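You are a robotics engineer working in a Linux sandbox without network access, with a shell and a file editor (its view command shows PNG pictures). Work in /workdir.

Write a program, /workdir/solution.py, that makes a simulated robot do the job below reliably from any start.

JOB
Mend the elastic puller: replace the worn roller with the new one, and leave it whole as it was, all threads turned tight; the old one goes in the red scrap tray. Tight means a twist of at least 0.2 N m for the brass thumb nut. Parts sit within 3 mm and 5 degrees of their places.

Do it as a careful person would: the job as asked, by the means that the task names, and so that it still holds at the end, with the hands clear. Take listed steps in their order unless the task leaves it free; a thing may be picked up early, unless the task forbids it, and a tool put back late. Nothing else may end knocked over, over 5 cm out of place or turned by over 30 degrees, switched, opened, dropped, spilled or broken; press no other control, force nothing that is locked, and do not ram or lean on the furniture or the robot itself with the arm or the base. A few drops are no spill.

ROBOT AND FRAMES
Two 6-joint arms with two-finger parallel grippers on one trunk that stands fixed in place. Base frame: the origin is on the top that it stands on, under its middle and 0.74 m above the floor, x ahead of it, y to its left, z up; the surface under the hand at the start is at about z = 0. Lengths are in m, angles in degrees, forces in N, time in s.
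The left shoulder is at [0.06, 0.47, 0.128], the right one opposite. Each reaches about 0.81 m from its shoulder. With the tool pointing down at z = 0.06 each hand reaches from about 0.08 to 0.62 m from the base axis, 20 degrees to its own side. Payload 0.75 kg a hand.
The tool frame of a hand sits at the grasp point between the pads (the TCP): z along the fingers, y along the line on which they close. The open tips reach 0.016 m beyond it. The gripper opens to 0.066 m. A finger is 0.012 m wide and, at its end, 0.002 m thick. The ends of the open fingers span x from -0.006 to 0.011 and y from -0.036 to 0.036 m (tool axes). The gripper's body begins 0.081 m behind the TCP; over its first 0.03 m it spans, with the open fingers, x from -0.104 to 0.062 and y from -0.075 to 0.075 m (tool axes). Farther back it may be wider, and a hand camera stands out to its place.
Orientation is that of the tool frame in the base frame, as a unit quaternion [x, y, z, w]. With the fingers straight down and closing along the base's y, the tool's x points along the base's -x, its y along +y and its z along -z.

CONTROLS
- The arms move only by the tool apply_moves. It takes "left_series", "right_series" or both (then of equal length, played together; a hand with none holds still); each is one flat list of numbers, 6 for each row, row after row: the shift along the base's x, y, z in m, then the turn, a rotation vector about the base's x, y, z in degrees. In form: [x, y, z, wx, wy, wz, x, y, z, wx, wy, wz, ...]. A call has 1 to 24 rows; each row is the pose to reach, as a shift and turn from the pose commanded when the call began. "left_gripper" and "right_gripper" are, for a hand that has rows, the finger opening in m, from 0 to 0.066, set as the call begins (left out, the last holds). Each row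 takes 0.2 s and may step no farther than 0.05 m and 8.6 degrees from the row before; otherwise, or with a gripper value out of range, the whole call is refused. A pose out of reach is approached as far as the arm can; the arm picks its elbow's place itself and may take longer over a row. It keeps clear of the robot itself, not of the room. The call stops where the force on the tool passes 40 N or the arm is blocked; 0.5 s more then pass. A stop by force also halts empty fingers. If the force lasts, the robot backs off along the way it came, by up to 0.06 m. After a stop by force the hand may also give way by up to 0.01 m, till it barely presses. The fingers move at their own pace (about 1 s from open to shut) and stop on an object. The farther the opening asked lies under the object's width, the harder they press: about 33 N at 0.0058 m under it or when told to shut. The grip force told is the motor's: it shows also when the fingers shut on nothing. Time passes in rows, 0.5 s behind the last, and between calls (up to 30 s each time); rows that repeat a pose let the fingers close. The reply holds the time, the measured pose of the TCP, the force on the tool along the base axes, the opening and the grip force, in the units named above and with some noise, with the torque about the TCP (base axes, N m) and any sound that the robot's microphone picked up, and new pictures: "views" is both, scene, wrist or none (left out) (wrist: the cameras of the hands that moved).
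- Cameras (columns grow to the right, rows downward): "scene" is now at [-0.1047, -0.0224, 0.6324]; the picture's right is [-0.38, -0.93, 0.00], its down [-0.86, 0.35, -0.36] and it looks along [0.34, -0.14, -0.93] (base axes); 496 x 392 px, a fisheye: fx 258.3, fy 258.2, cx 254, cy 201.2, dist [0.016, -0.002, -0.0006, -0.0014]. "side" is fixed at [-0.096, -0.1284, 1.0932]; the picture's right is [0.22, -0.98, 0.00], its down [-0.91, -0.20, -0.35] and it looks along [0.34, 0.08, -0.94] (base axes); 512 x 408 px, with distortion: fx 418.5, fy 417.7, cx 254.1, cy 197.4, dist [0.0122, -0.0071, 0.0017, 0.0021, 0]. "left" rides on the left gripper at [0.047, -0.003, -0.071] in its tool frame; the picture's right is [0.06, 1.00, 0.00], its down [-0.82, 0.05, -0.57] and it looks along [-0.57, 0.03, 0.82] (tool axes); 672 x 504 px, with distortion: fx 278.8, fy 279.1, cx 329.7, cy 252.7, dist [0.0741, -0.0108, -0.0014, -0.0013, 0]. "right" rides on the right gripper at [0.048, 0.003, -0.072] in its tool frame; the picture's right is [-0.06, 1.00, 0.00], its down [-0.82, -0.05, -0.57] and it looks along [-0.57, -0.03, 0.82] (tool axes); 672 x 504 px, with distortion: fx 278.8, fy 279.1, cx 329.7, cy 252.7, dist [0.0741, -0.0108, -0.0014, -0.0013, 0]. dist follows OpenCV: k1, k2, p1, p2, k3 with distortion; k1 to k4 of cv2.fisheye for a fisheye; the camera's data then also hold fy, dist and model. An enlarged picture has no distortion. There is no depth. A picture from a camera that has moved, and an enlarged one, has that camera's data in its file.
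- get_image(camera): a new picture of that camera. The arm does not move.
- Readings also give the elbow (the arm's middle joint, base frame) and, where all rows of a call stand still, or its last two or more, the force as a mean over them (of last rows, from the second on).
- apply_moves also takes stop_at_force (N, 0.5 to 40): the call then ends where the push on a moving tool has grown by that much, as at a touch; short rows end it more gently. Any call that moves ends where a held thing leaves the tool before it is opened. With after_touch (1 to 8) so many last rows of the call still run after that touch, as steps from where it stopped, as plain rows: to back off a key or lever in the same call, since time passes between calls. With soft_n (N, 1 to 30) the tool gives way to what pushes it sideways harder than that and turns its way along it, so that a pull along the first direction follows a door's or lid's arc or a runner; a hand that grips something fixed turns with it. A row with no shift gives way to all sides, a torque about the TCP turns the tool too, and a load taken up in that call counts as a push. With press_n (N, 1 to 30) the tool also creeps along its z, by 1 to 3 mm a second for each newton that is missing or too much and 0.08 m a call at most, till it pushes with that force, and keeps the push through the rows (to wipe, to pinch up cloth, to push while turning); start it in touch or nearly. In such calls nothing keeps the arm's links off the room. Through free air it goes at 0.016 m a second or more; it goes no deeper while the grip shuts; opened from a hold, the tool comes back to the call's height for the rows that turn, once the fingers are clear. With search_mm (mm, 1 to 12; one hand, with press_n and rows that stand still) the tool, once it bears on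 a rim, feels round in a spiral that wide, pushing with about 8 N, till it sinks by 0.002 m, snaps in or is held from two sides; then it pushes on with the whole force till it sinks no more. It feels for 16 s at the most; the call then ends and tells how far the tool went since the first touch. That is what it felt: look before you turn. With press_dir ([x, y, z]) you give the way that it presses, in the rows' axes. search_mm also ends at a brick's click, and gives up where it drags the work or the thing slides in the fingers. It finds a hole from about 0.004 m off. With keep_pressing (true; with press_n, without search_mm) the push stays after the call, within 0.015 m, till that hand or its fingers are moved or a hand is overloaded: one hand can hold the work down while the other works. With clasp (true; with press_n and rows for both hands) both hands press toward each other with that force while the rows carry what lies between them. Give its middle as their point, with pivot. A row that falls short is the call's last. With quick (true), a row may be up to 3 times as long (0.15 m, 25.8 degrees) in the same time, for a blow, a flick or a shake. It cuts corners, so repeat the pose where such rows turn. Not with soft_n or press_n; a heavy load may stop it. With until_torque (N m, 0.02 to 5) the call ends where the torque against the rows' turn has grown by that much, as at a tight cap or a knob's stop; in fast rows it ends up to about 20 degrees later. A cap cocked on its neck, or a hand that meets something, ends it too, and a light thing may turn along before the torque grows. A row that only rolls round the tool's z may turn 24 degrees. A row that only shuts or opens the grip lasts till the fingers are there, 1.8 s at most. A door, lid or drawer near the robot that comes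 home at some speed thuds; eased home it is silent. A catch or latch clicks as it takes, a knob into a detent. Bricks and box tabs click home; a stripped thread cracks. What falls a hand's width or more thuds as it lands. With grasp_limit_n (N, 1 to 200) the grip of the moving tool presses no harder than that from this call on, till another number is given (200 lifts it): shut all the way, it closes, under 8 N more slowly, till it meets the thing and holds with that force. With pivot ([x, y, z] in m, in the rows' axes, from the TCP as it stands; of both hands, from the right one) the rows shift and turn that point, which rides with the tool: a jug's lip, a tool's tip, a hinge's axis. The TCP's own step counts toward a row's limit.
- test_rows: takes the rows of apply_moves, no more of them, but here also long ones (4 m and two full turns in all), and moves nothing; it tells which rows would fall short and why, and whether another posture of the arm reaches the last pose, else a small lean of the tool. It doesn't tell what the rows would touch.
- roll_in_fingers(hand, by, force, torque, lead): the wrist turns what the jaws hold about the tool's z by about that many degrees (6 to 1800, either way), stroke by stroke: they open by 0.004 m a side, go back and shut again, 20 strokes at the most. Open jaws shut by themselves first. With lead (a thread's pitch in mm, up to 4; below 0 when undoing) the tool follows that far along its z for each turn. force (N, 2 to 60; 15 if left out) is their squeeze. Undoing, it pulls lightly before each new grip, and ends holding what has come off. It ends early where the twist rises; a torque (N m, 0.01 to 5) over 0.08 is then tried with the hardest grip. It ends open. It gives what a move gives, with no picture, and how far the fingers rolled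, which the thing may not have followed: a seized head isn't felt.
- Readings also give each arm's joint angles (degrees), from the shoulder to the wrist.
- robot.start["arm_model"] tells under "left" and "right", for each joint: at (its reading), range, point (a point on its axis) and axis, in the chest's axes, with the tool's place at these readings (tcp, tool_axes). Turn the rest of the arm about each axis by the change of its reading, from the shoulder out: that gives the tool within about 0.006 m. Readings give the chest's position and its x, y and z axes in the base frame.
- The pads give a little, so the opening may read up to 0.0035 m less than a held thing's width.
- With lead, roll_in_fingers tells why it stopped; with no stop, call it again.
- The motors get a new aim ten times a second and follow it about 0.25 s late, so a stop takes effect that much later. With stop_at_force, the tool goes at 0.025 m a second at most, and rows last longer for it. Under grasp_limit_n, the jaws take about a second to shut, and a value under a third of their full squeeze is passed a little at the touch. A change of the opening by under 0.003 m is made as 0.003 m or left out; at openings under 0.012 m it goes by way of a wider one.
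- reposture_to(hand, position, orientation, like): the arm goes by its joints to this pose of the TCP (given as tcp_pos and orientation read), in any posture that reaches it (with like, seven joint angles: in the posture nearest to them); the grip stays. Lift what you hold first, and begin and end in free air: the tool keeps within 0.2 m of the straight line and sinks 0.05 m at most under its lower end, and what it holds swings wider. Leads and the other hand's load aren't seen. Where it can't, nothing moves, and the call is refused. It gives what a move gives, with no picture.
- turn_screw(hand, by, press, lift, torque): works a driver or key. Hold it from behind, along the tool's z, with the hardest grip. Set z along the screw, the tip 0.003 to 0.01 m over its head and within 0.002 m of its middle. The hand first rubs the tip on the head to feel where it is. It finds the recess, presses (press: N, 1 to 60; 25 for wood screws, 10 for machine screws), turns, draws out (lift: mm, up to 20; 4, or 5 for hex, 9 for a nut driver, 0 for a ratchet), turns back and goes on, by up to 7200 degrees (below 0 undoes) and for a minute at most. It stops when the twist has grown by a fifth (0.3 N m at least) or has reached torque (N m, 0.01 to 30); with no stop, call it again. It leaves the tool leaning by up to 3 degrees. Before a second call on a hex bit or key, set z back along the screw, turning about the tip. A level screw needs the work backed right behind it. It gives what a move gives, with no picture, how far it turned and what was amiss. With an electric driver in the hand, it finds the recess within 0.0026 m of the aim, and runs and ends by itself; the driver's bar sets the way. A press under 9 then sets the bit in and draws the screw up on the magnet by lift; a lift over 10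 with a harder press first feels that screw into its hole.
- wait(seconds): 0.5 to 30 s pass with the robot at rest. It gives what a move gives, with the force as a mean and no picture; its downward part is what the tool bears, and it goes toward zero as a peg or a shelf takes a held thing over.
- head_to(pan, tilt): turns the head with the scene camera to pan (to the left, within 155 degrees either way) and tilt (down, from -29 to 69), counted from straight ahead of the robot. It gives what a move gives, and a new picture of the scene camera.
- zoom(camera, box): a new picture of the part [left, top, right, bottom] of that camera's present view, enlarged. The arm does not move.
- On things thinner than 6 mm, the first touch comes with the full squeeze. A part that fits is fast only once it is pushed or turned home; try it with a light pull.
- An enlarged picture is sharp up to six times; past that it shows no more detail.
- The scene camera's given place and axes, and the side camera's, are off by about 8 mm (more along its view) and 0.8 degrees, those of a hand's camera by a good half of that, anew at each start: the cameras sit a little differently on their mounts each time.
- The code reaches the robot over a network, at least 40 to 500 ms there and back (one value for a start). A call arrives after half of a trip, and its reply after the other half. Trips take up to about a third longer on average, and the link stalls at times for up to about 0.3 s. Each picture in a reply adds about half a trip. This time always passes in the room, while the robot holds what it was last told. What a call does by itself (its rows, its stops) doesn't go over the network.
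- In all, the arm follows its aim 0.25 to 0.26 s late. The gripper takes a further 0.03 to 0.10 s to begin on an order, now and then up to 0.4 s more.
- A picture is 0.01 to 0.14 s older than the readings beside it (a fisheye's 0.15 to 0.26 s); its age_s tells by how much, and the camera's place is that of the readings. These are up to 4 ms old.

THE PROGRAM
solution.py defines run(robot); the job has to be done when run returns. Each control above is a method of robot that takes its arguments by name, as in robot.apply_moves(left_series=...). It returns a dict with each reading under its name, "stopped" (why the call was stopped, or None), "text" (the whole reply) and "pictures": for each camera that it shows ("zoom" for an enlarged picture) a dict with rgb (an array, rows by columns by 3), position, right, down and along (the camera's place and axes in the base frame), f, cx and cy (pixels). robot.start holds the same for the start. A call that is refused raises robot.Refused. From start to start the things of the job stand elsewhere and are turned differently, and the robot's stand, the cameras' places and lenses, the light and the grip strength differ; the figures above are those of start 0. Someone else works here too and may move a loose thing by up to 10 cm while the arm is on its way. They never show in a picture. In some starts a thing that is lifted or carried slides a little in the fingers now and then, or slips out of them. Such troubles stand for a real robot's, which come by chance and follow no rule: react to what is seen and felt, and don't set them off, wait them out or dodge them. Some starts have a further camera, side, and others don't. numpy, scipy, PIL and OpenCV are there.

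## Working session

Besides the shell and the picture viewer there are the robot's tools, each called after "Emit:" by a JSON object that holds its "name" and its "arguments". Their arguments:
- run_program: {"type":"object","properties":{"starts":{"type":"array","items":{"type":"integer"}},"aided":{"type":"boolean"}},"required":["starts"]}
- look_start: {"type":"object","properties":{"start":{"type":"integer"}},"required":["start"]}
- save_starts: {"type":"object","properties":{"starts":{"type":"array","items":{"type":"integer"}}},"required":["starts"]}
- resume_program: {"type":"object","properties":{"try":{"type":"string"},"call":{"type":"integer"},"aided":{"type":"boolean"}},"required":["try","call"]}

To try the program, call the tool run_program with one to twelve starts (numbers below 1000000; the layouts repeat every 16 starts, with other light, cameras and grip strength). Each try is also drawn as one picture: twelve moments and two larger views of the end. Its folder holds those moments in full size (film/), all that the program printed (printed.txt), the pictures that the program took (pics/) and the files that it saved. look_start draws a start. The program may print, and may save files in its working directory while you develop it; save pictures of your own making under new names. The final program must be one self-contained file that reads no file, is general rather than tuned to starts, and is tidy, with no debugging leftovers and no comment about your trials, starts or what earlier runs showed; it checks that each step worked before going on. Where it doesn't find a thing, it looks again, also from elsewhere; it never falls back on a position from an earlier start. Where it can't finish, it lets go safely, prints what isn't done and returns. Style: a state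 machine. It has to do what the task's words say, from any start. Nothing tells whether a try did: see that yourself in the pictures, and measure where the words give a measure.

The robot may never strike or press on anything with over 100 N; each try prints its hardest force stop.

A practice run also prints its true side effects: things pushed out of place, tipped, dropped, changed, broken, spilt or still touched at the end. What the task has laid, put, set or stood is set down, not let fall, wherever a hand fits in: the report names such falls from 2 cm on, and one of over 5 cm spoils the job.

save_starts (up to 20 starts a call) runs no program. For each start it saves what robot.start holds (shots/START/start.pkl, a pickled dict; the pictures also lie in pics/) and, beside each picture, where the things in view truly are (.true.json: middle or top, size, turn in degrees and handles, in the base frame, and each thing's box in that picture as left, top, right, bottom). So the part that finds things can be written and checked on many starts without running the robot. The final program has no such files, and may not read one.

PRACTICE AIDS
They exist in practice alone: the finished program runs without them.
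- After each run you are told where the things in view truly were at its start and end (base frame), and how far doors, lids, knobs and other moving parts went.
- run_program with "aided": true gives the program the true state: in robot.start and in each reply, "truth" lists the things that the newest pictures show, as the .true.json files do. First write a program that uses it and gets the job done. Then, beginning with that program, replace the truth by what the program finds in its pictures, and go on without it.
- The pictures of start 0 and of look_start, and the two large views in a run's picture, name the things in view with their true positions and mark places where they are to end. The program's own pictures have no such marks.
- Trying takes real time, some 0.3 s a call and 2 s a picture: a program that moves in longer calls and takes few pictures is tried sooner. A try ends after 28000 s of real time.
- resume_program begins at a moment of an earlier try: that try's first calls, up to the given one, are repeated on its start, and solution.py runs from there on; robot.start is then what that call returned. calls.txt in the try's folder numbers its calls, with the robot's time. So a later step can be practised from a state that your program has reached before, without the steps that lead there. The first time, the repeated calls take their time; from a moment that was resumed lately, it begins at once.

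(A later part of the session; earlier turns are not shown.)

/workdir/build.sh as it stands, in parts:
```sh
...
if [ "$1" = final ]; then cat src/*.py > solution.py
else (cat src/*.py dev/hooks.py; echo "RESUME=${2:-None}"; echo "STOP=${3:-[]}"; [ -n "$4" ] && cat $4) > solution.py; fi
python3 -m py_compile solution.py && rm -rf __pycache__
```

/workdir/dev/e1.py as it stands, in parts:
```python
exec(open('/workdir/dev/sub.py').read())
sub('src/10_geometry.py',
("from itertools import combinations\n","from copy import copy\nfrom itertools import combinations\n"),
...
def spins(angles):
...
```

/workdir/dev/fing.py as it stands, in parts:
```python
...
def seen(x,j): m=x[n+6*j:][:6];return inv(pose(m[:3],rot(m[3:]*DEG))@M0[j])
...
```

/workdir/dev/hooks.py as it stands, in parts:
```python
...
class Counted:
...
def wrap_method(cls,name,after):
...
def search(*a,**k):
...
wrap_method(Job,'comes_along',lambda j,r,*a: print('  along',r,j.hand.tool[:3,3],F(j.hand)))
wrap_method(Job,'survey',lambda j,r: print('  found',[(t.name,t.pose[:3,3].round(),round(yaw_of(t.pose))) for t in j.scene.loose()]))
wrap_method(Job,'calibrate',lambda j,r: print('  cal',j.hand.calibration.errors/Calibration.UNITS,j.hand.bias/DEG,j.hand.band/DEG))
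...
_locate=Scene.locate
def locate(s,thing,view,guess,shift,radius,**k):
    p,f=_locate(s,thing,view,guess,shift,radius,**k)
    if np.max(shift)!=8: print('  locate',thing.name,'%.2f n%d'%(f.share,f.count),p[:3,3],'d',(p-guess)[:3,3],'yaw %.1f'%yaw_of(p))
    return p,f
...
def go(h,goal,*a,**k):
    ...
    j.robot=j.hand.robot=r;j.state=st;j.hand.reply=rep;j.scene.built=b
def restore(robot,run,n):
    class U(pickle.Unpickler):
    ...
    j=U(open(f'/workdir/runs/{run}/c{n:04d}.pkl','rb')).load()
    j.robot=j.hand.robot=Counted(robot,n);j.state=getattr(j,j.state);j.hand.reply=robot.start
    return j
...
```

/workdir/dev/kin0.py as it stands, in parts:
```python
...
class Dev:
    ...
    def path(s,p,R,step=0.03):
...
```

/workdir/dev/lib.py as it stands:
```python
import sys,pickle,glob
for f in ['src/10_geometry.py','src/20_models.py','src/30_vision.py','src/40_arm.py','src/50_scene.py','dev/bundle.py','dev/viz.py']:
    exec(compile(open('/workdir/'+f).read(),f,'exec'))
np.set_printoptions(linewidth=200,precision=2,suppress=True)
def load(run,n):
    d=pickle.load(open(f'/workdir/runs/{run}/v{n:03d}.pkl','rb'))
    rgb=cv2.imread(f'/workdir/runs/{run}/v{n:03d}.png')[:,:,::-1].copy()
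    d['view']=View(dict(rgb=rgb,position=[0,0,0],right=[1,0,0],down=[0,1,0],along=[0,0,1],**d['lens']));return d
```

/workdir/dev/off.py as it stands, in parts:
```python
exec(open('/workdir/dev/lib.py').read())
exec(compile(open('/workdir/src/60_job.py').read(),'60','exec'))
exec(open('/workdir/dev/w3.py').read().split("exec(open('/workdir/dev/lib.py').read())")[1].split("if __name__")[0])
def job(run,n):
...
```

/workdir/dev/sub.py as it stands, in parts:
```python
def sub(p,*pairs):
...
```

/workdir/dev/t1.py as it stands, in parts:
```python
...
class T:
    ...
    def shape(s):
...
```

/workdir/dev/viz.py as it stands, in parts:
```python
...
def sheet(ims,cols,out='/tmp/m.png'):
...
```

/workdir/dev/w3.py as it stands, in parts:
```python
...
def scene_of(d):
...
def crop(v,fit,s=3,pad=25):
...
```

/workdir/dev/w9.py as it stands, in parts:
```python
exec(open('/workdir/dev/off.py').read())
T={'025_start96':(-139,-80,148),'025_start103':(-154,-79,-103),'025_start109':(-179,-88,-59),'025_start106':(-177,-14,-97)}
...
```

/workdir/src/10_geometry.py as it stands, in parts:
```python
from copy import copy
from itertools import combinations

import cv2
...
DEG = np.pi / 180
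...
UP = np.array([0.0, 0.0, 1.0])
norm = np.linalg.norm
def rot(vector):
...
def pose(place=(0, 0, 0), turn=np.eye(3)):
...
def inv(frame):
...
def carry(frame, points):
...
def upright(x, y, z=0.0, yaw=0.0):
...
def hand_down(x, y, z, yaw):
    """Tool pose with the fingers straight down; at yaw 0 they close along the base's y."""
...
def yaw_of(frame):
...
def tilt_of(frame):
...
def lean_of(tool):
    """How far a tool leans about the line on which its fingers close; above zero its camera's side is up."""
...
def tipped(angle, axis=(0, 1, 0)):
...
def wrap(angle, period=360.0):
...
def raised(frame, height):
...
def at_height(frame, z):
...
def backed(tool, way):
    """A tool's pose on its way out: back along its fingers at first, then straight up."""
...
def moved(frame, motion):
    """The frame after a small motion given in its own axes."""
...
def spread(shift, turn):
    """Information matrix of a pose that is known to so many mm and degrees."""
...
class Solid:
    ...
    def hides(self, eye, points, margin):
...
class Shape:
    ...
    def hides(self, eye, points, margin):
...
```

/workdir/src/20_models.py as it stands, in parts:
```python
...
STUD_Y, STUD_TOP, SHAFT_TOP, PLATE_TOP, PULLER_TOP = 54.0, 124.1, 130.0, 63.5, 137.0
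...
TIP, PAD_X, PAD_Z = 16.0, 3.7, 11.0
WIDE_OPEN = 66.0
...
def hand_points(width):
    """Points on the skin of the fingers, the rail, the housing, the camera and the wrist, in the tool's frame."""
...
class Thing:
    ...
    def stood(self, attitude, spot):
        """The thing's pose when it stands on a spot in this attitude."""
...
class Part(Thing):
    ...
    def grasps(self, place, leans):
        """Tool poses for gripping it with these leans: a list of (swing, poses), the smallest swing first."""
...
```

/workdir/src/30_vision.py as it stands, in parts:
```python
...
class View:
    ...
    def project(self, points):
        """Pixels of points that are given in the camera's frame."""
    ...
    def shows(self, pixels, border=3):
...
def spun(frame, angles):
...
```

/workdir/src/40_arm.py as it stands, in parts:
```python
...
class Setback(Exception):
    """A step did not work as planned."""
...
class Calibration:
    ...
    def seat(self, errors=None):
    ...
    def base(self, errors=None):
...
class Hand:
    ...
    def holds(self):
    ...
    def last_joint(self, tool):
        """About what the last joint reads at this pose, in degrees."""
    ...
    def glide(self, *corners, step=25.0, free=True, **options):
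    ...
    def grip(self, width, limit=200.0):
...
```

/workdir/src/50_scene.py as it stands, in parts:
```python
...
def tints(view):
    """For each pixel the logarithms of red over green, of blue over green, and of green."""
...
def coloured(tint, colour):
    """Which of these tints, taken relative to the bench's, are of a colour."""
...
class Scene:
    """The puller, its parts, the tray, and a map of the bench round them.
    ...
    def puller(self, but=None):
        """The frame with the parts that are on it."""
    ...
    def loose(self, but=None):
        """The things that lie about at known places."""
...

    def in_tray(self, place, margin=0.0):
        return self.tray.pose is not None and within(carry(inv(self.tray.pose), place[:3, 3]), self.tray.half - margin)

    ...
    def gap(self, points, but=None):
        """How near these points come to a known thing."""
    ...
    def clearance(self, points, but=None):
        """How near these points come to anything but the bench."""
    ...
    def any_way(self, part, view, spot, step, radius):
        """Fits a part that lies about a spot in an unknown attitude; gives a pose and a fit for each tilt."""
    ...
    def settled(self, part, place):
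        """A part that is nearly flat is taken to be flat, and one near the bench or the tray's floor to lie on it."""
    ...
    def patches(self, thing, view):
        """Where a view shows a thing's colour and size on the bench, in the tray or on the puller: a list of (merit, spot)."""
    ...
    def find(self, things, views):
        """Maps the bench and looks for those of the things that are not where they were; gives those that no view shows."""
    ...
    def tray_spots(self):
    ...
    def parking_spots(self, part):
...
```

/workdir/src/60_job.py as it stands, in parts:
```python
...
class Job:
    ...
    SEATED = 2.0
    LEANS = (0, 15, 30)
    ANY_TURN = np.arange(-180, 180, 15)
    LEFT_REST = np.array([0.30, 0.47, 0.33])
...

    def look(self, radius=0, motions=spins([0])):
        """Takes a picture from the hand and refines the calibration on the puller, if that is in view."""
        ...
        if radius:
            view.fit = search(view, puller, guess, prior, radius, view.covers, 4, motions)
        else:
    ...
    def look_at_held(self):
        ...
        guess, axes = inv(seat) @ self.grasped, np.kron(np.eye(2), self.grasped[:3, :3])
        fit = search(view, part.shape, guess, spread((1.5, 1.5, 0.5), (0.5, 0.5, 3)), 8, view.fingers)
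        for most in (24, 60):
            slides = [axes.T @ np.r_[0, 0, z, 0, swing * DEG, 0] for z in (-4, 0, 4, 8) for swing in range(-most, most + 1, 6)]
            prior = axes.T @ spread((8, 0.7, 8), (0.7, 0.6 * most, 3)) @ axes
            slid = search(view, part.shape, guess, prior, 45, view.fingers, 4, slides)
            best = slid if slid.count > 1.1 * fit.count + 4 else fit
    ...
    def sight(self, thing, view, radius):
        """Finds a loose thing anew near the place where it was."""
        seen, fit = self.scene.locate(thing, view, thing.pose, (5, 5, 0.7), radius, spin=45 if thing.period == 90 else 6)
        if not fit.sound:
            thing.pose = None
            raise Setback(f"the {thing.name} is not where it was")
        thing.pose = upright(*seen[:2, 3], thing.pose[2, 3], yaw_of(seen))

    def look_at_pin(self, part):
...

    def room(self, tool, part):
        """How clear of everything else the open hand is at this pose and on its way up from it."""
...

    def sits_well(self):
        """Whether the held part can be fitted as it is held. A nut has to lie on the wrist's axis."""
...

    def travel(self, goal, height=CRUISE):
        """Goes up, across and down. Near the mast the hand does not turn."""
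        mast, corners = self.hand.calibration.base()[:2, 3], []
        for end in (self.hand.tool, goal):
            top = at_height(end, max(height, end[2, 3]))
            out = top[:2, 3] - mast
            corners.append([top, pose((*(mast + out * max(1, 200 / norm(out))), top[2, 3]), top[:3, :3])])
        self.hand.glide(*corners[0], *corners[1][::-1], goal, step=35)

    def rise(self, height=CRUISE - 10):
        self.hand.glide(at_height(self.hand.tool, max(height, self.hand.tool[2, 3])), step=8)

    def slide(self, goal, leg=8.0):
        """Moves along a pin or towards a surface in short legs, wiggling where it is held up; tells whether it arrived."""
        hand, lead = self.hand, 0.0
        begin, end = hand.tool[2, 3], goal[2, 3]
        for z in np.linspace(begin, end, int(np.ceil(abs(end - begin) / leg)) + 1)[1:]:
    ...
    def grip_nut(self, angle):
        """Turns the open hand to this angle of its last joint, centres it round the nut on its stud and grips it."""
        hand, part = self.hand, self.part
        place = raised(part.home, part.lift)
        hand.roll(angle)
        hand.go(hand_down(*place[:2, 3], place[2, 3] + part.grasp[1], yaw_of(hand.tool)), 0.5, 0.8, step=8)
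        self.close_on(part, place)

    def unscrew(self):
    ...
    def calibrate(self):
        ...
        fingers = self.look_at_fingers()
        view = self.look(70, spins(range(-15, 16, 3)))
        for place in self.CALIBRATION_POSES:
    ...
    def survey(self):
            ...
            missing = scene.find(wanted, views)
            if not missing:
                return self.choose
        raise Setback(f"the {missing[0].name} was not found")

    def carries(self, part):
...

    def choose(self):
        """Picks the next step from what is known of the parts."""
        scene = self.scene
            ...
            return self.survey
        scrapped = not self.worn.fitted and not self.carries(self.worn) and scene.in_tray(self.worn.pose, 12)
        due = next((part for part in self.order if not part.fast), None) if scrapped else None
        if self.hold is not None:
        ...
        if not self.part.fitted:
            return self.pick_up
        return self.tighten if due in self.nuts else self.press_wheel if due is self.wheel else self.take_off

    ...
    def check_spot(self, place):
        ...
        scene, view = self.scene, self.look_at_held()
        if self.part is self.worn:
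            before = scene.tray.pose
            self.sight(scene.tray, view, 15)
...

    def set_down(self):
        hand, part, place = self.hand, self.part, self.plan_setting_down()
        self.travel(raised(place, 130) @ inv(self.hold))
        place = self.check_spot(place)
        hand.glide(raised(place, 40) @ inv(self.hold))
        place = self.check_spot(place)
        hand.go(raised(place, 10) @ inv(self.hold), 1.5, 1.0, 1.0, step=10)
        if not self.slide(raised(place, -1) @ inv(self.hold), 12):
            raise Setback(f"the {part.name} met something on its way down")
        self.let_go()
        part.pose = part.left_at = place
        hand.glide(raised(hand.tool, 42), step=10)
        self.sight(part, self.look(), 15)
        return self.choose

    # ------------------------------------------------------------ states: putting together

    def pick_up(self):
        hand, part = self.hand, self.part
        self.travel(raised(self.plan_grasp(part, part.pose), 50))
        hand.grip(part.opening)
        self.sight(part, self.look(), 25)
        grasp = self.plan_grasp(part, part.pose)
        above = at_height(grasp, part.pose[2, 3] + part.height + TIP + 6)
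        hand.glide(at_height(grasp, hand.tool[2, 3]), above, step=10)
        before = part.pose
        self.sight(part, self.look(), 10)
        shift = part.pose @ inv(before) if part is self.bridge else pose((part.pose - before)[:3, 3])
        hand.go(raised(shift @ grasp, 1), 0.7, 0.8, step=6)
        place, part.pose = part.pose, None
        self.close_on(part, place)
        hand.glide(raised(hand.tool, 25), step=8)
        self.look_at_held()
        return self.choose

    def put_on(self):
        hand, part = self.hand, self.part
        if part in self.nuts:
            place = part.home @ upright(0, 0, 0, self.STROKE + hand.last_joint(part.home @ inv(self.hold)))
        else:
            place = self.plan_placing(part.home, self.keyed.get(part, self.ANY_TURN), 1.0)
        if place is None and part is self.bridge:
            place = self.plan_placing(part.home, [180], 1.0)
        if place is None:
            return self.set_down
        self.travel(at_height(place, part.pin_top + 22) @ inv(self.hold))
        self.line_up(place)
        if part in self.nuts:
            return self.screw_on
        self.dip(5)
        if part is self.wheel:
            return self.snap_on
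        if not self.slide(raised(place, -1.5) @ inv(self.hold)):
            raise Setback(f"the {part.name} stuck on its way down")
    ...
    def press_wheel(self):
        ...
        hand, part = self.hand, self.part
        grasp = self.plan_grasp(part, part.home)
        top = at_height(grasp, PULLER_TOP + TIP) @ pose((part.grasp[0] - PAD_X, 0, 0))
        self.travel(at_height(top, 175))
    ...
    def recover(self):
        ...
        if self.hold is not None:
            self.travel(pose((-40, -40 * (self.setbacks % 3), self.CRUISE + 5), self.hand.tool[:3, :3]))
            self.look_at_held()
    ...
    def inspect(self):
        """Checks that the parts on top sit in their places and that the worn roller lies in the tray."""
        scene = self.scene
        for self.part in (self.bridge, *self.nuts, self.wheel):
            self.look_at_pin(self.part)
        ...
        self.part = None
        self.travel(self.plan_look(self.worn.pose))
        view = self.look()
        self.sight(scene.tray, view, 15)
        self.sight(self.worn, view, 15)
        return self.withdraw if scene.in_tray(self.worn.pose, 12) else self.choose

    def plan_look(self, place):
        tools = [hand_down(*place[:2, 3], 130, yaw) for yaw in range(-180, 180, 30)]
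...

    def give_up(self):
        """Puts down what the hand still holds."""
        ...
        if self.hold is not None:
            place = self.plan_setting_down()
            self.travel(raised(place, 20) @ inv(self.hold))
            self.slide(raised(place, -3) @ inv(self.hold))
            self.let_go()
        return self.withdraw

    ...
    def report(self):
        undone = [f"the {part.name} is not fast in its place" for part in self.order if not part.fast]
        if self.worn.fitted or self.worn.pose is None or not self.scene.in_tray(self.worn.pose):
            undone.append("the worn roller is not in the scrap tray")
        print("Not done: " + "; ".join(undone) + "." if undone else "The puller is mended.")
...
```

```bash
cd /workdir; python3 - <<'EOF'
exec(open('/workdir/dev/sub.py').read())
s=open('src/60_job.py').read()
def block(begin,end,new):
    global s
    a=s.index(begin);b=s.index(end,a+1)
    s=s[:a]+new+s[b:]
block("    def room(self","    def sits_well",'''    def room(self, tool, part, width=None):
        """How clear of everything but a part the open hand is at this pose and on its way out."""
        top = at_height(backed(tool, 45), self.CRUISE)
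        needed = [tool] if tilt_of(tool) > 172 else [hand_down(*top[:3, 3], yaw_of(top)), top, tool]
        if not all(map(self.hand.reaches, needed)):
            return -99.0
        skin = hand_points(width or part.opening)
        way_out = np.vstack([carry(backed(tool, way), skin) for way in (0, 8, 20, 32, 45, 70, 110)])
        return min(self.scene.clearance(way_out, part), carry(tool, skin[skin[:, 2] < -40])[:, 2].min() - 5)

    def roomiest(self, tools, rooms, least):
        """The numbers of the tool poses with more room than `least`; first those with much room and little turning."""
        turns = np.array([abs(self.hand.last_joint(tool) - 30) for tool in tools])
        return [i for i in np.argsort(0.02 * turns - np.minimum(rooms, 12)) if rooms[i] > least]

    def lifts_out(self, part, place, tool):
        """Whether a loose part is free to follow the tool on its way out."""
        core = 0.8 * part.corners + 0.1 * part.height * UP
        way_out = np.vstack([carry(backed(tool, way) @ inv(tool) @ place, core) for way in range(3, 110, 3)])
        return self.scene.gap(way_out, part) > 0

    def plan_grasp(self, part, place, most=180):
        """The tool pose that holds a part most nearly upright and, if it can be, fit for putting it on.

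        None if no grasp has room that is within `most` degrees of the part's axis.
        """
        for swing, tools in part.grasps(place, (0,) if part.fitted else self.LEANS):
            if swing > most:
                break
            rooms = [self.room(tool, part) for tool in tools]
            if part in self.keyed and not swing:
                later = [max(self.room(home @ inv(place) @ tool, part) for home in spun(part.home, self.keyed[part])) for tool in tools]
                rooms = np.minimum(rooms, np.maximum(2 * np.array(later), 2.6))
            for i in self.roomiest(tools, rooms, 2.5):
                if part.fitted or self.lifts_out(part, place, tools[i]):
                    return tools[i]
        return None

    def plan_grasp_on_pin(self, part):
        grasp = self.plan_grasp(part, raised(part.home, part.lift))
        if grasp is None:
            raise Setback(f"there is no room to grip the {part.name}")
        return grasp

    def with_room(self, places, least):
        """Those of these poses for the held part that leave the hand room, the best first."""
        tools = [place @ inv(self.hold) for place in places]
        return [places[i] for i in self.roomiest(tools, [self.room(tool, self.part) for tool in tools], least)]

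    def attitudes_to_leave(self):
        """Attitudes in which the hand can set the held part down, the upright one first; it may tip the last degrees by itself."""
        for rest in (0,) if self.part is self.bridge else (0, 90, -90, 180):
            lean = wrap(lean_of(inv(self.hold)) + rest)
            short = lean - np.clip(lean, min(self.LEANS), max(self.LEANS))
            if abs(short) < 16 or self.part is self.bridge:
                yield tipped(rest - short, self.hold[1, :3])

    def plan_setting_down(self):
        """A pose for the held part: in the tray for the worn roller, else on a free spot of the bench.

        A part that cannot be stood upright yet is laid where the next grasp can raise it further.
        """
        scene, part = self.scene, self.part
        spots = scene.tray_spots() if part is self.worn and tilt_of(self.hold) > 160 else scene.parking_spots(part)[:600:5]
        for attitude, least, spot in product(self.attitudes_to_leave(), (10.0, 4.0), spots):
            places = [part.stood(attitude, turned) for turned in spun(spot, (0, 180) if part is self.bridge else self.ANY_TURN)]
            for place in self.with_room(places, least):
                if tilt_of(place) < 45 or self.plan_grasp(part, place, tilt_of(place) - 32) is not None:
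                    return place
        scene.tray.pose = None
        raise Setback(f"there is no room to set the {part.name} down")

    def plan_looks(self, part):
        """Two tool poses from which the camera has a close view of a loose part, from different sides; none if there is no room."""
        scene, corners, options = self.scene, carry(part.pose, part.corners), []
        for yaw, (height, aside) in product(self.ANY_TURN[::2], self.LOOKS):
            tool = hand_down(*part.spot(part.pose)[:2, 3], corners[:, 2].max() + height, yaw) @ pose((aside, 0, 0))
            if self.room(tool, None, WIDE_OPEN) > 6:
                hidden = scene.hides((tool @ self.hand.calibration.seat())[:3, 3], corners, part).mean()
                options.append((hidden + height / 500 + abs(self.hand.last_joint(tool)) / 3000, yaw, tool))
        if not options:
            return []
        _, yaw, first = min(options, key=lambda option: option[0])
        return [first, min(options, key=lambda option: option[0] - min(abs(wrap(option[1] - yaw)), 90) / 200)[2]]

    def plan_drag(self, part):
        """A tool pose with the nearly shut fingertips on a part's top, and the shift that takes the part into the open."""
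        corners = carry(part.pose, part.corners)
        upper = corners[corners[:, 2] > corners[:, 2].mean()]
        shift = max((rot(UP * angle * DEG) @ [28, 0, 0] for angle in self.ANY_TURN),
                    key=lambda way: sum(self.scene.clearance(upper + share * way, part) for share in (0.1, 0.3, 0.6, 1)))
        for lean in (0, -30, 30):
            tools = [hand_down(*part.spot(part.pose)[:2, 3], corners[:, 2].max(), yaw) @ tipped(lean) @ pose((-PAD_X, 0, -TIP))
                     for yaw in self.ANY_TURN]
            rooms = [min(self.room(at @ tool, part, 6) for at in (pose(), pose(shift))) for tool in tools]
            for i in self.roomiest(tools, rooms, 2.0):
                return tools[i], shift
        raise Setback(f"there is no room to get at the {part.name}")

''')
block("    def travel(self","    def slide(self",'''    def travel(self, goal, height=CRUISE):
        """Goes up, across and down. The hand crosses upright, and does not turn near the mast."""
        mast, corners = self.hand.calibration.base()[:2, 3], []
        if self.hold is not None:
            height = max(height, PULLER_TOP + 17 + carry(self.hold, self.part.corners)[:, 2].max())
        for end in (self.hand.tool, goal):
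            top = at_height(end, max(height, end[2, 3]))
            out = top[:2, 3] - mast
            away = mast + out * max(1, 200 / norm(out))
            corners.append([top, hand_down(*top[:3, 3], yaw_of(top)), hand_down(*away, top[2, 3], yaw_of(top))])
        self.hand.glide(*corners[0], *corners[1][::-1], goal, step=35)

    def rise(self, height=CRUISE - 10):
        self.hand.glide(at_height(self.hand.tool, max(height, self.hand.tool[2, 3])), step=8)

''')
block("    def set_down(self","    # ------------------------------------------------------------ states: putting",'''    def set_down(self):
        hand, part, place = self.hand, self.part, self.plan_setting_down()
        self.travel(backed(place @ inv(self.hold), 130))
        for way in (130, 45):
            hand.glide(backed(place @ inv(self.hold), way))
            place = self.check_spot(place)
            if self.room(place @ inv(self.hold), part) < 2:
                return self.choose
        tool = place @ inv(self.hold)
        hand.go(backed(tool, 10), 1.5, 1.0, 1.0, step=10)
        if not self.slide(raised(tool, -1), 12) and hand.tool[2, 3] > tool[2, 3] + 8:
            raise Setback(f"the {part.name} met something on its way down")
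        self.let_go()
        part.pose = part.left_at = self.scene.settled(part, place)
        part.sure = tilt_of(place) < 5
        hand.glide(backed(hand.tool, 45), step=10)
        if part.sure:
            self.sight(part, self.look(), 15)
        return self.choose

''')
block("    def pick_up(self","    def put_on(self",'''    def pick_up(self):
        hand, part = self.hand, self.part
        grasp = self.plan_grasp(part, part.pose)
        if grasp is None:
            return self.drag
        self.travel(backed(grasp, 50))
        hand.grip(part.opening)
        for way, radius in ((45, 25), (22, 10)):
            hand.glide(backed(grasp, way), step=10)
            before = part.pose
            self.sight(part, self.look(), radius)
            grasp = part.pose @ inv(before) @ grasp
            if self.room(grasp, part) < 1.5:
                hand.glide(hand.tool @ pose(UP * (way - 45)), step=10)
                return self.choose
        hand.go(raised(grasp, 1), 0.7, 0.8, step=6)
        place, part.pose = part.pose, None
        self.close_on(part, place)
        hand.glide(backed(hand.tool, 45), step=8)
        self.look_at_held()
        return self.choose

    def drag(self):
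        """Draws a part that the fingers cannot get round into the open, with their tips pressed on its top."""
        hand, part = self.hand, self.part
        tool, shift = self.plan_drag(part)
        self.rise()
        hand.grip(6)
        self.travel(backed(tool, 45))
        hand.go(raised(tool, 5), 0.7, 1.0, step=6)
        hand.glide(raised(tool, -4), pose(shift) @ raised(tool, -4), step=3, free=False)
        hand.glide(backed(hand.tool, 45), step=8, free=False)
        part.pose, part.sure = pose(0.6 * shift) @ part.pose, False
        return self.choose

''')
block("    def plan_look(self","    def give_up",'')
open('src/60_job.py','w').write(s)
sub('src/60_job.py',
("    LEANS = (0, 15, 30)\n","    LEANS = (0, -15, 15, -30, 30, -45, 35)\n    LOOKS = [(45, 20), (45, 60), (85, 40), (85, 90), (130, 70)]\n"),
("def look(self, radius=0, motions=spins([0])):","def look(self, radius=0, turns=(0,)):"),
("search(view, puller, guess, prior, radius, view.covers, 4, motions)","search(view, puller, spun(guess, turns), prior, radius, view.covers, 4)"),
("self.look(70, spins(range(-15, 16, 3)))","self.look(70, range(-15, 16, 3))"),
("fit = search(view, part.shape, guess, spread((1.5, 1.5, 0.5), (0.5, 0.5, 3)), 8, view.fingers)","fit = search(view, part.shape, [guess], spread((1.5, 1.5, 0.5), (0.5, 0.5, 3)), 8, view.fingers)"),
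("""            slides = [axes.T @ np.r_[0, 0, z, 0, swing * DEG, 0] for z in (-4, 0, 4, 8) for swing in range(-most, most + 1, 6)]
""","""            slides = [moved(guess, axes.T @ np.r_[0, 0, z, 0, swing * DEG, 0])
                      for z in (-4, 0, 4, 8) for swing in range(-most, most + 1, 6)]
"""),
("slid = search(view, part.shape, guess, prior, 45, view.fingers, 4, slides)","slid = search(view, part.shape, slides, prior, 45, view.fingers, 4)"),
("""        seen, fit = self.scene.locate(thing, view, thing.pose, (5, 5, 0.7), radius, spin=45 if thing.period == 90 else 6)
        if not fit.sound:
            thing.pose = None
            raise Setback(f"the {thing.name} is not where it was")
        thing.pose = upright(*seen[:2, 3], thing.pose[2, 3], yaw_of(seen))
""","""        place, fit = self.scene.locate(thing, view, thing.pose, 5, radius)
        thing.pose = place if fit.sound else None
        if not fit.sound:
            raise Setback(f"the {thing.name} is not where it was")
"""),
("""            if not missing:
                return self.choose
        raise Setback(f"the {missing[0].name} was not found")
""","""            if not missing and self.setbacks < 4:
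                break
        if missing:
            raise Setback(f"the {missing[0].name} was not found")
        return self.choose

    def examine(self):
        \"\"\"Finds out from two sides how a part lies that the hand did not stand there, or that it is not there.\"\"\"
        scene, part, views = self.scene, self.part, []
        self.rise()
        self.hand.grip(WIDE_OPEN)
        for tool in self.plan_looks(part):
            self.travel(tool)
            views.append(self.look())
        if views and scene.in_tray(part.spot(part.pose)):
            self.sight(scene.tray, views[-1], 15)
        part.pose = scene.examine(part, views) if views else None
        part.sure = part.pose is not None
        if not part.sure and not part.other_poses:
            raise Setback(f"the {part.name} is not where it seemed to be")
        if part.sure:
            part.other_poses = []
        else:
            part.pose = part.other_poses.pop(0)
        return self.choose
"""),
("""        scrapped = not self.worn.fitted and not self.carries(self.worn) and scene.in_tray(self.worn.pose, 12)
""","""        scrapped = self.scrapped()
"""),
("""    def choose(self):
""","""    def scrapped(self):
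        worn = self.worn
        return not worn.fitted and worn.pose is not None and worn.sure and self.scene.in_tray(worn.spot(worn.pose), 12)

    def choose(self):
"""),
("""            return self.pick_up
        return self.tighten if""","""            return self.pick_up if self.part.sure else self.examine
        return self.tighten if"""),
("""        place = raised(part.home, part.lift)
        grasp = self.plan_grasp(part, place)
        self.travel(at_height(grasp, 175))
""","""        place, grasp = raised(part.home, part.lift), self.plan_grasp_on_pin(part)
        self.travel(at_height(grasp, 175))
"""),
("        if self.part is self.worn:\n            before = scene.tray.pose","        if scene.in_tray(place):\n            before = scene.tray.pose"),
("""            place = part.home @ upright(0, 0, 0, self.STROKE + hand.last_joint(part.home @ inv(self.hold)))
        else:
            place = self.plan_placing(part.home, self.keyed.get(part, self.ANY_TURN), 1.0)
        if place is None and part is self.bridge:
            place = self.plan_placing(part.home, [180], 1.0)
        if place is None:
            return self.set_down
""","""            places = spun(part.home, [self.STROKE + hand.last_joint(part.home @ inv(self.hold))])
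        else:
            places = self.with_room(spun(part.home, self.keyed.get(part, self.ANY_TURN)), 1.0)
        if not places and part is self.bridge:
            places = self.with_room(spun(part.home, [180]), 1.0)
        if not places:
            return self.set_down
        place = places[0]
"""),
("        grasp = self.plan_grasp(part, part.home)\n","        grasp = self.plan_grasp_on_pin(part)\n"),
("""        hand, part = self.hand, self.part
        if hand.holds() and self.hold is not None and (self.underside() > part.pin_top + 3 or self.comes_along()):
""","""        hand, part = self.hand, self.part
        leans = tilt_of(hand.tool) < 170
        if leans:
            hand.glide(backed(hand.tool, np.clip(1.4 * (50 - hand.tool[2, 3]), 0, 45)), step=8, free=False)
        if hand.holds() and self.hold is not None and (leans or self.underside() > part.pin_top + 3 or self.comes_along()):
"""),
("self.travel(pose((-40, -40 * (self.setbacks % 3), self.CRUISE + 5), self.hand.tool[:3, :3]))","self.travel(hand_down(-40, -40 * (self.setbacks % 3), self.CRUISE + 40, yaw_of(self.hand.tool)))"),
("""        self.travel(self.plan_look(self.worn.pose))
        view = self.look()
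        self.sight(scene.tray, view, 15)
        self.sight(self.worn, view, 15)
        return self.withdraw if scene.in_tray(self.worn.pose, 12) else self.choose
""","""        self.hand.grip(WIDE_OPEN)
        for tool in self.plan_looks(self.worn)[:1]:
            self.travel(tool)
            view = self.look()
            self.sight(self.scene.tray, view, 15)
            self.sight(self.worn, view, 15)
        return self.withdraw if self.scrapped() else self.choose
"""),
("""tray.\"\"\"
        scene = self.scene
        for self.part in (self.bridge""","""tray.\"\"\"
        for self.part in (self.bridge"""),
("""            place = self.plan_setting_down()
            self.travel(raised(place, 20) @ inv(self.hold))
            self.slide(raised(place, -3) @ inv(self.hold))
            self.let_go()
""","""            tool = self.plan_setting_down() @ inv(self.hold)
            self.travel(backed(tool, 45))
            self.hand.glide(backed(tool, 10), step=10)
            self.slide(raised(tool, -3))
            self.let_go()
            self.hand.glide(backed(tool, 45), step=10)
"""),
("        if self.worn.fitted or self.worn.pose is None or not self.scene.in_tray(self.worn.pose):\n","        if not self.scrapped():\n"),
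)
sub('src/10_geometry.py',("import combinations\n","import combinations, product\n"))
sub('src/50_scene.py',('''    def in_tray(self''','''    def hides(self, eye, points, but):
        hidden = self.puller().hides(eye, points, -0.5)
        for thing in self.loose(but):
            hidden |= thing.shape.hides(carry(inv(thing.pose), eye), carry(inv(thing.pose), points), -0.5)
        return hidden

    def in_tray(self'''))
sub('dev/hooks.py',
("""def locate(s,thing,view,guess,shift,radius,**k):
    p,f=_locate(s,thing,view,guess,shift,radius,**k)
    if np.max(shift)!=8:""","""def locate(s,thing,view,guess,shift,radius,**k):
    p,f=_locate(s,thing,view,guess,shift,radius,**k)
    if shift==5:"""),
("""[(t.name,t.pose[:3,3].round(),round(yaw_of(t.pose))) for t in j.scene.loose()]))""","""[(t.name,t.spot(t.pose)[:3,3].round(),round(yaw_of(t.pose)),'tilt %.0f'%tilt_of(t.pose),t.sure,len(t.other_poses)) for t in j.scene.loose()]))
wrap_method(Scene,'examine',lambda s,r,p,v: print('  * examined' if r is None or tilt_of(r)>1 else '  examined',p.name,r is not None and (p.spot(r)[:3,3],'tilt %.0f yaw %.0f'%(tilt_of(r),yaw_of(r)))))"""),
("""    j.robot=j.hand.robot=Counted(robot,n)""","""    upgrade(j)
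    j.robot=j.hand.robot=Counted(robot,n)"""),
("""def restore(robot""","""def upgrade(j):
    new=Scene()
    for t,u in zip(j.scene.parts+[j.scene.tray],new.parts+[new.tray]):
        if not hasattr(t,'sure'): t.sure=t.pose is not None and t is not j.scene.tray;t.other_poses=[]
        for k,v in u.__dict__.items():
            if k in ('shape','corners','grasp') or k not in t.__dict__: setattr(t,k,v)
    j.scene.frame=new.frame
def restore(robot"""),
)
EOF
./build.sh dev; grep -n "^==\|not found\|where" runs/025_start100/log.txt | sed -n 30,60p; grep -n "^==\|^[a-z]" runs/025_start98/log.txt | sed -n 8,32p;  grep -n "^==\|^[a-z]" runs/025_start99/log.txt | sed -n 24,45p
```

```text
159:== 368 choose worn roller t=694 real 822
160:== 368 set_down worn roller t=694 real 822
170:== 379 choose worn roller t=711 real 846
171:== 379 pick_up new roller t=711 real 846
179:== 394 choose new roller t=736 real 874
180:== 394 put_on new roller t=736 real 874
196:== 422 choose new roller t=784 real 932
197:== 422 pick_up flange t=784 real 932
206:== 434 choose flange t=805 real 954
207:== 434 put_on flange t=805 real 954
218:== 460 choose flange t=845 real 1002
219:== 460 pick_up bridge t=845 real 1002
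227:== 479 choose bridge t=872 real 1028
228:== 479 put_on bridge t=872 real 1028
239:== 513 choose bridge t=921 real 1090
240:== 513 pick_up right thumb nut t=921 real 1090
243:pick_up: the right thumb nut is not where it was
244:== 517 recover right thumb nut t=932 real 1098
250:== 526 choose right thumb nut t=953 real 1117
251:== 526 survey right thumb nut t=953 real 1117
260:== 543 choose right thumb nut t=987 real 1179
261:== 543 pick_up right thumb nut t=987 real 1179
264:pick_up: the right thumb nut is not where it was
265:== 547 recover right thumb nut t=1021 real 1202
271:== 556 choose right thumb nut t=1042 real 1221
272:== 556 survey right thumb nut t=1042 real 1221
282:== 573 choose right thumb nut t=1076 real 1277
283:== 573 pick_up right thumb nut t=1076 real 1277
286:pick_up: the right thumb nut is not where it was
287:== 577 recover right thumb nut t=1109 real 1299
293:== 586 choose right thumb nut t=1130 real 1319
32:== 52 set_down hand wheel t=121 real 199
40:== 62 choose hand wheel t=142 real 232
41:== 62 take_off right thumb nut t=142 real 232
63:== 153 choose right thumb nut t=306 real 393
64:== 153 set_down right thumb nut t=306 real 393
72:== 164 choose right thumb nut t=330 real 420
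73:== 164 take_off left thumb nut t=330 real 420
94:== 260 choose left thumb nut t=500 real 584
95:== 260 set_down left thumb nut t=500 real 584
97:set_down: a move was stopped: stopped in row 10 (right hand): the held thing left the tool; the commanded pose is now the measured one
98:== 261 recover left thumb nut t=504 real 588
104:== 269 choose left thumb nut t=522 real 604
105:== 269 survey left thumb nut t=522 real 604
121:survey: the right thumb nut was not found
122:== 301 recover left thumb nut t=605 real 753
128:== 310 choose left thumb nut t=653 real 791
129:== 310 survey left thumb nut t=653 real 791
144:survey: the right thumb nut was not found
145:== 342 recover left thumb nut t=740 real 961
151:== 351 choose left thumb nut t=788 real 998
152:== 351 survey left thumb nut t=788 real 998
167:survey: the right thumb nut was not found
168:== 383 recover left thumb nut t=877 real 1161
174:== 392 choose left thumb nut t=925 real 1196
175:== 392 survey left thumb nut t=925 real 1196
126:== 320 set_down flange t=592 real 693
134:== 330 choose flange t=608 real 717
135:== 330 take_off worn roller t=608 real 717
141:== 349 choose worn roller t=642 real 752
142:== 349 set_down worn roller t=642 real 752
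152:== 358 choose worn roller t=657 real 774
153:== 358 pick_up new roller t=657 real 774
156:pick_up: the new roller is not where it was
157:== 362 recover new roller t=669 real 785
163:== 371 choose new roller t=691 real 807
164:== 371 survey new roller t=691 real 808
174:== 388 choose new roller t=726 real 873
175:== 388 pick_up new roller t=726 real 873
176:pick_up: there is no room to grip the new roller
177:== 388 recover new roller t=726 real 875
183:== 396 choose new roller t=771 real 914
184:== 396 survey new roller t=771 real 914
194:== 413 choose new roller t=806 real 983
195:== 413 pick_up new roller t=806 real 983
196:pick_up: there is no room to grip the new roller
197:== 413 recover new roller t=806 real 986
203:== 421 choose new roller t=852 real 1021
```

```bash
cd /workdir; ls runs/025_start98 | grep -v "^[vc][0-9]"; cat >> dev/off.py <<'EOF'
import os,time
exec("def upgrade"+open('/workdir/dev/hooks.py').read().split("def upgrade")[1].split("def restore")[0])
def views_of(run,a,b):
    out=[]
    for n in range(a,b+1):
        if os.path.exists(f'/workdir/runs/{run}/v{n:03d}.pkl'):
            out.append(scene_of(load(run,n))[1]);out[-1].n=n
    return out
def show(t,p): return None if p is None else (t.spot(p)[:3,3].round(1).tolist(),round(yaw_of(p)),round(tilt_of(p)))
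EOF
cat > dev/a1.py <<'EOF'
exec(open('/workdir/dev/off.py').read())
for run,a,b in (('025_start98',269,301),('025_start100',526,543),('025_start99',371,388)):
    j=job(run,a);upgrade(j);s=j.scene;views=views_of(run,a+1,b)
    t=time.time();wanted=[s.tray]+[p for p in s.parts[::-1] if not p.fitted]
    m=s.find(wanted,views[:7]);print(run,len(views),[x.name for x in m],'%.0fs'%(time.time()-t))
    for p in wanted: print('  ',p.name,p.sure,show(p,p.pose),[show(p,q) for q in p.other_poses])
EOF
python3 dev/a1.py
```

```text
calls.txt
film
film.png
log.txt
pics
printed.txt
solution.py
025_start98 14 [] 40s
   scrap tray False ([-144.0, 24.5, 0.0], -27, 0) []
   new roller True ([68.5, 55.0, 0.0], 66, 0) []
   left thumb nut False ([-284.8, 135.4, -7.7], -89, 108) [([312.1, 135.8, -5.4], 90, 69), ([-193.5, 136.5, -4.5], 90, 79), ([-95.6, 135.8, -9.1], -89, 106)]
   right thumb nut True ([-23.3, -136.6, 0.0], 45, 0) []
   hand wheel True ([-95.3, -101.0, 0.0], 166, 0) []
025_start100 7 ['scrap tray'] 39s
   scrap tray False None []
   worn roller True ([75.0, -90.2, 4.0], -1, 0) []
   left thumb nut True ([-60.5, -150.2, 0.0], 105, 0) []
   right thumb nut False ([-105.6, -62.9, -5.0], 2, 20) [([35.1, 119.4, -5.6], 177, 98), ([-186.8, 135.5, -6.1], -91, 106), ([31.4, 11.5, 113.1], 94, 44)]
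   hand wheel True ([-91.4, -97.0, 0.0], 0, 0) []
025_start99 7 ['scrap tray'] 15s
   scrap tray False None []
   new roller False ([-55.8, -5.7, 1.8], -117, 2) [([64.4, 250.2, 0.7], 0, 65), ([69.1, 211.0, 1.3], 0, 77), ([27.2, 208.0, -7.6], 0, 68)]
   worn roller True ([34.1, -194.7, 4.0], -7, 0) []
   flange True ([-107.3, 90.6, 0.0], -15, 0) []
   bridge True ([-155.9, -89.2, 0.0], 0, 0) []
   left thumb nut True ([-71.7, -138.0, 0.0], 105, 0) []
   right thumb nut True ([-144.8, 29.5, 0.0], 151, 0) []
   hand wheel True ([-96.8, -77.5, 0.0], 90, 0) []
```

```bash
cd /workdir; cat > dev/a2.py <<'EOF'
exec(open('/workdir/dev/off.py').read())
ims=[]
for run,a,b in (('025_start98',269,285),('025_start100',526,543)):
    j=job(run,a);upgrade(j);s=j.scene;views=views_of(run,a+1,b)
    nut=s.parts[2 if '98' in run else 1];nut.pose=None
    rows=[]
    for v in views:
        for merit,spot in s.patches(nut,v):
            p,f=max(s.any_way(nut,v,spot,30,10),key=lambda e:e[1].share*e[1].count**.25)
            if f.count>20: rows.append((f.share*f.count**.25*merit**.5,v,merit,f,show(nut,p)))
    rows.sort(key=lambda r:-r[0])
    for r in rows[:10]:
        print(r[1].n,'%.2f m%.2f s%.2f n%d'%(r[0],r[2],r[3].share,r[3].count),r[4]);ims.append(cv2.resize(crop(r[1],r[3],pad=10),(300,300)))
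    print()
sheet(ims,5)
EOF
python3 dev/a2.py
```

```text
275 3.10 m0.96 s0.93 n136 ([-22.3, -137.3, -2.0], 0, 1)
277 2.98 m1.00 s0.91 n117 ([-22.8, -137.9, -3.0], 0, 1)
282 2.87 m0.93 s0.94 n102 ([-23.5, -136.2, -0.4], 0, 2)
284 2.85 m0.89 s0.95 n100 ([-22.6, -136.3, -2.2], 0, 1)
279 2.19 m0.98 s0.67 n118 ([311.4, -40.0, -1.2], 0, 176)
275 2.00 m0.80 s0.69 n110 ([-193.5, 136.5, -4.5], 90, 79)
277 1.96 m0.72 s0.74 n93 ([-95.6, 135.8, -9.1], -89, 106)
273 1.90 m0.72 s0.69 n110 ([-249.1, 138.6, -16.4], -90, 114)
275 1.84 m0.72 s0.67 n109 ([-162.3, 136.3, -5.4], -90, 98)
284 1.79 m0.69 s0.68 n103 ([-48.9, 45.4, 107.9], -93, 127)

532 3.08 m1.00 s0.90 n137 ([-105.6, -62.9, -5.0], 2, 20)
541 2.92 m0.96 s0.87 n134 ([-105.3, -66.7, -4.5], 6, 20)
530 2.83 m0.98 s0.85 n130 ([-104.6, -65.3, 0.9], 162, 55)
532 2.79 m1.00 s0.95 n75 ([-58.7, -151.9, -3.8], -3, 2)
530 2.68 m0.93 s0.87 n103 ([-60.4, -150.0, 0.7], 0, 1)
539 2.51 m0.95 s0.98 n48 ([-60.7, -150.1, -0.5], 0, 2)
539 2.45 m0.96 s0.74 n129 ([-102.3, -66.5, -0.3], -180, 156)
541 2.38 m1.00 s1.00 n32 ([-60.7, -149.7, 0.0], 0, 2)
534 2.28 m1.00 s0.73 n96 ([-61.7, -149.3, 3.6], 60, 21)
539 2.18 m0.78 s0.88 n61 ([35.1, 119.4, -5.6], 177, 98)
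```

View /tmp/m.png

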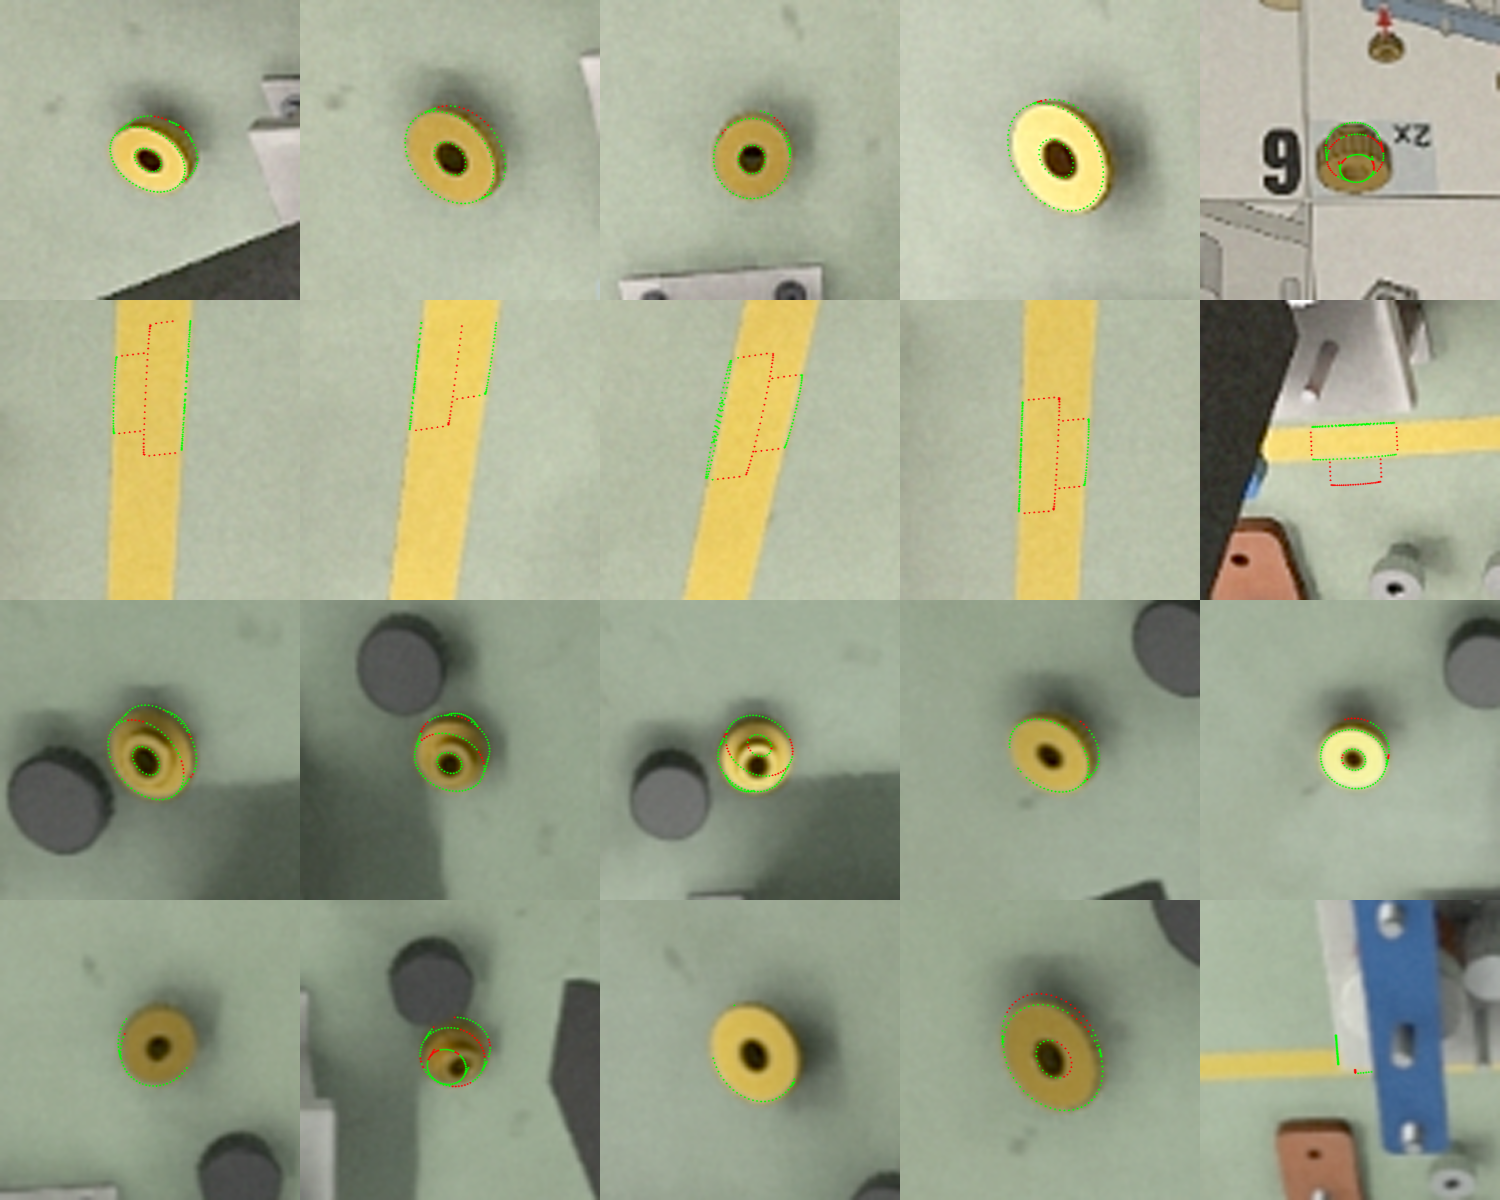

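```bash
cd /workdir; cat > dev/a3.py <<'EOF'
exec(open('/workdir/dev/off.py').read())
ims=[]
j=job('025_start98',269);upgrade(j);s=j.scene;views=views_of('025_start98',270,301);nut=s.parts[2];nut.pose=None
for v in views:
    c=v.project(carry(inv(v.camera),s.tray.pose[:3,3]+[0,0,15]))[0].astype(int)
    if not v.shows(c,50): continue
    box=(slice(c[1]-50,c[1]+50),slice(c[0]-50,c[0]+50));m=coloured(tints(v)-s.tint,'yellow')[box]
    im=v.rgb[box].copy();ims.append(cv2.resize(im,(300,300),interpolation=cv2.INTER_CUBIC));im[m]=(0,255,255);ims.append(cv2.resize(im,(300,300),interpolation=0))
    print(v.n,[(round(m,2),p[:3,3]) for m,p in s.patches(nut,v) if s.in_tray(p)])
ims=ims[:12]
for n in (517,547):
    v=load('025_start100',n)['view'];ims.append(cv2.resize(v.rgb[180:330,260:410],(300,300),interpolation=cv2.INTER_CUBIC))
sheet(ims,4)
EOF
python3 dev/a3.py
```

```text
273 []
275 []
282 []
284 []
290 []
292 []
294 []
301 []
```

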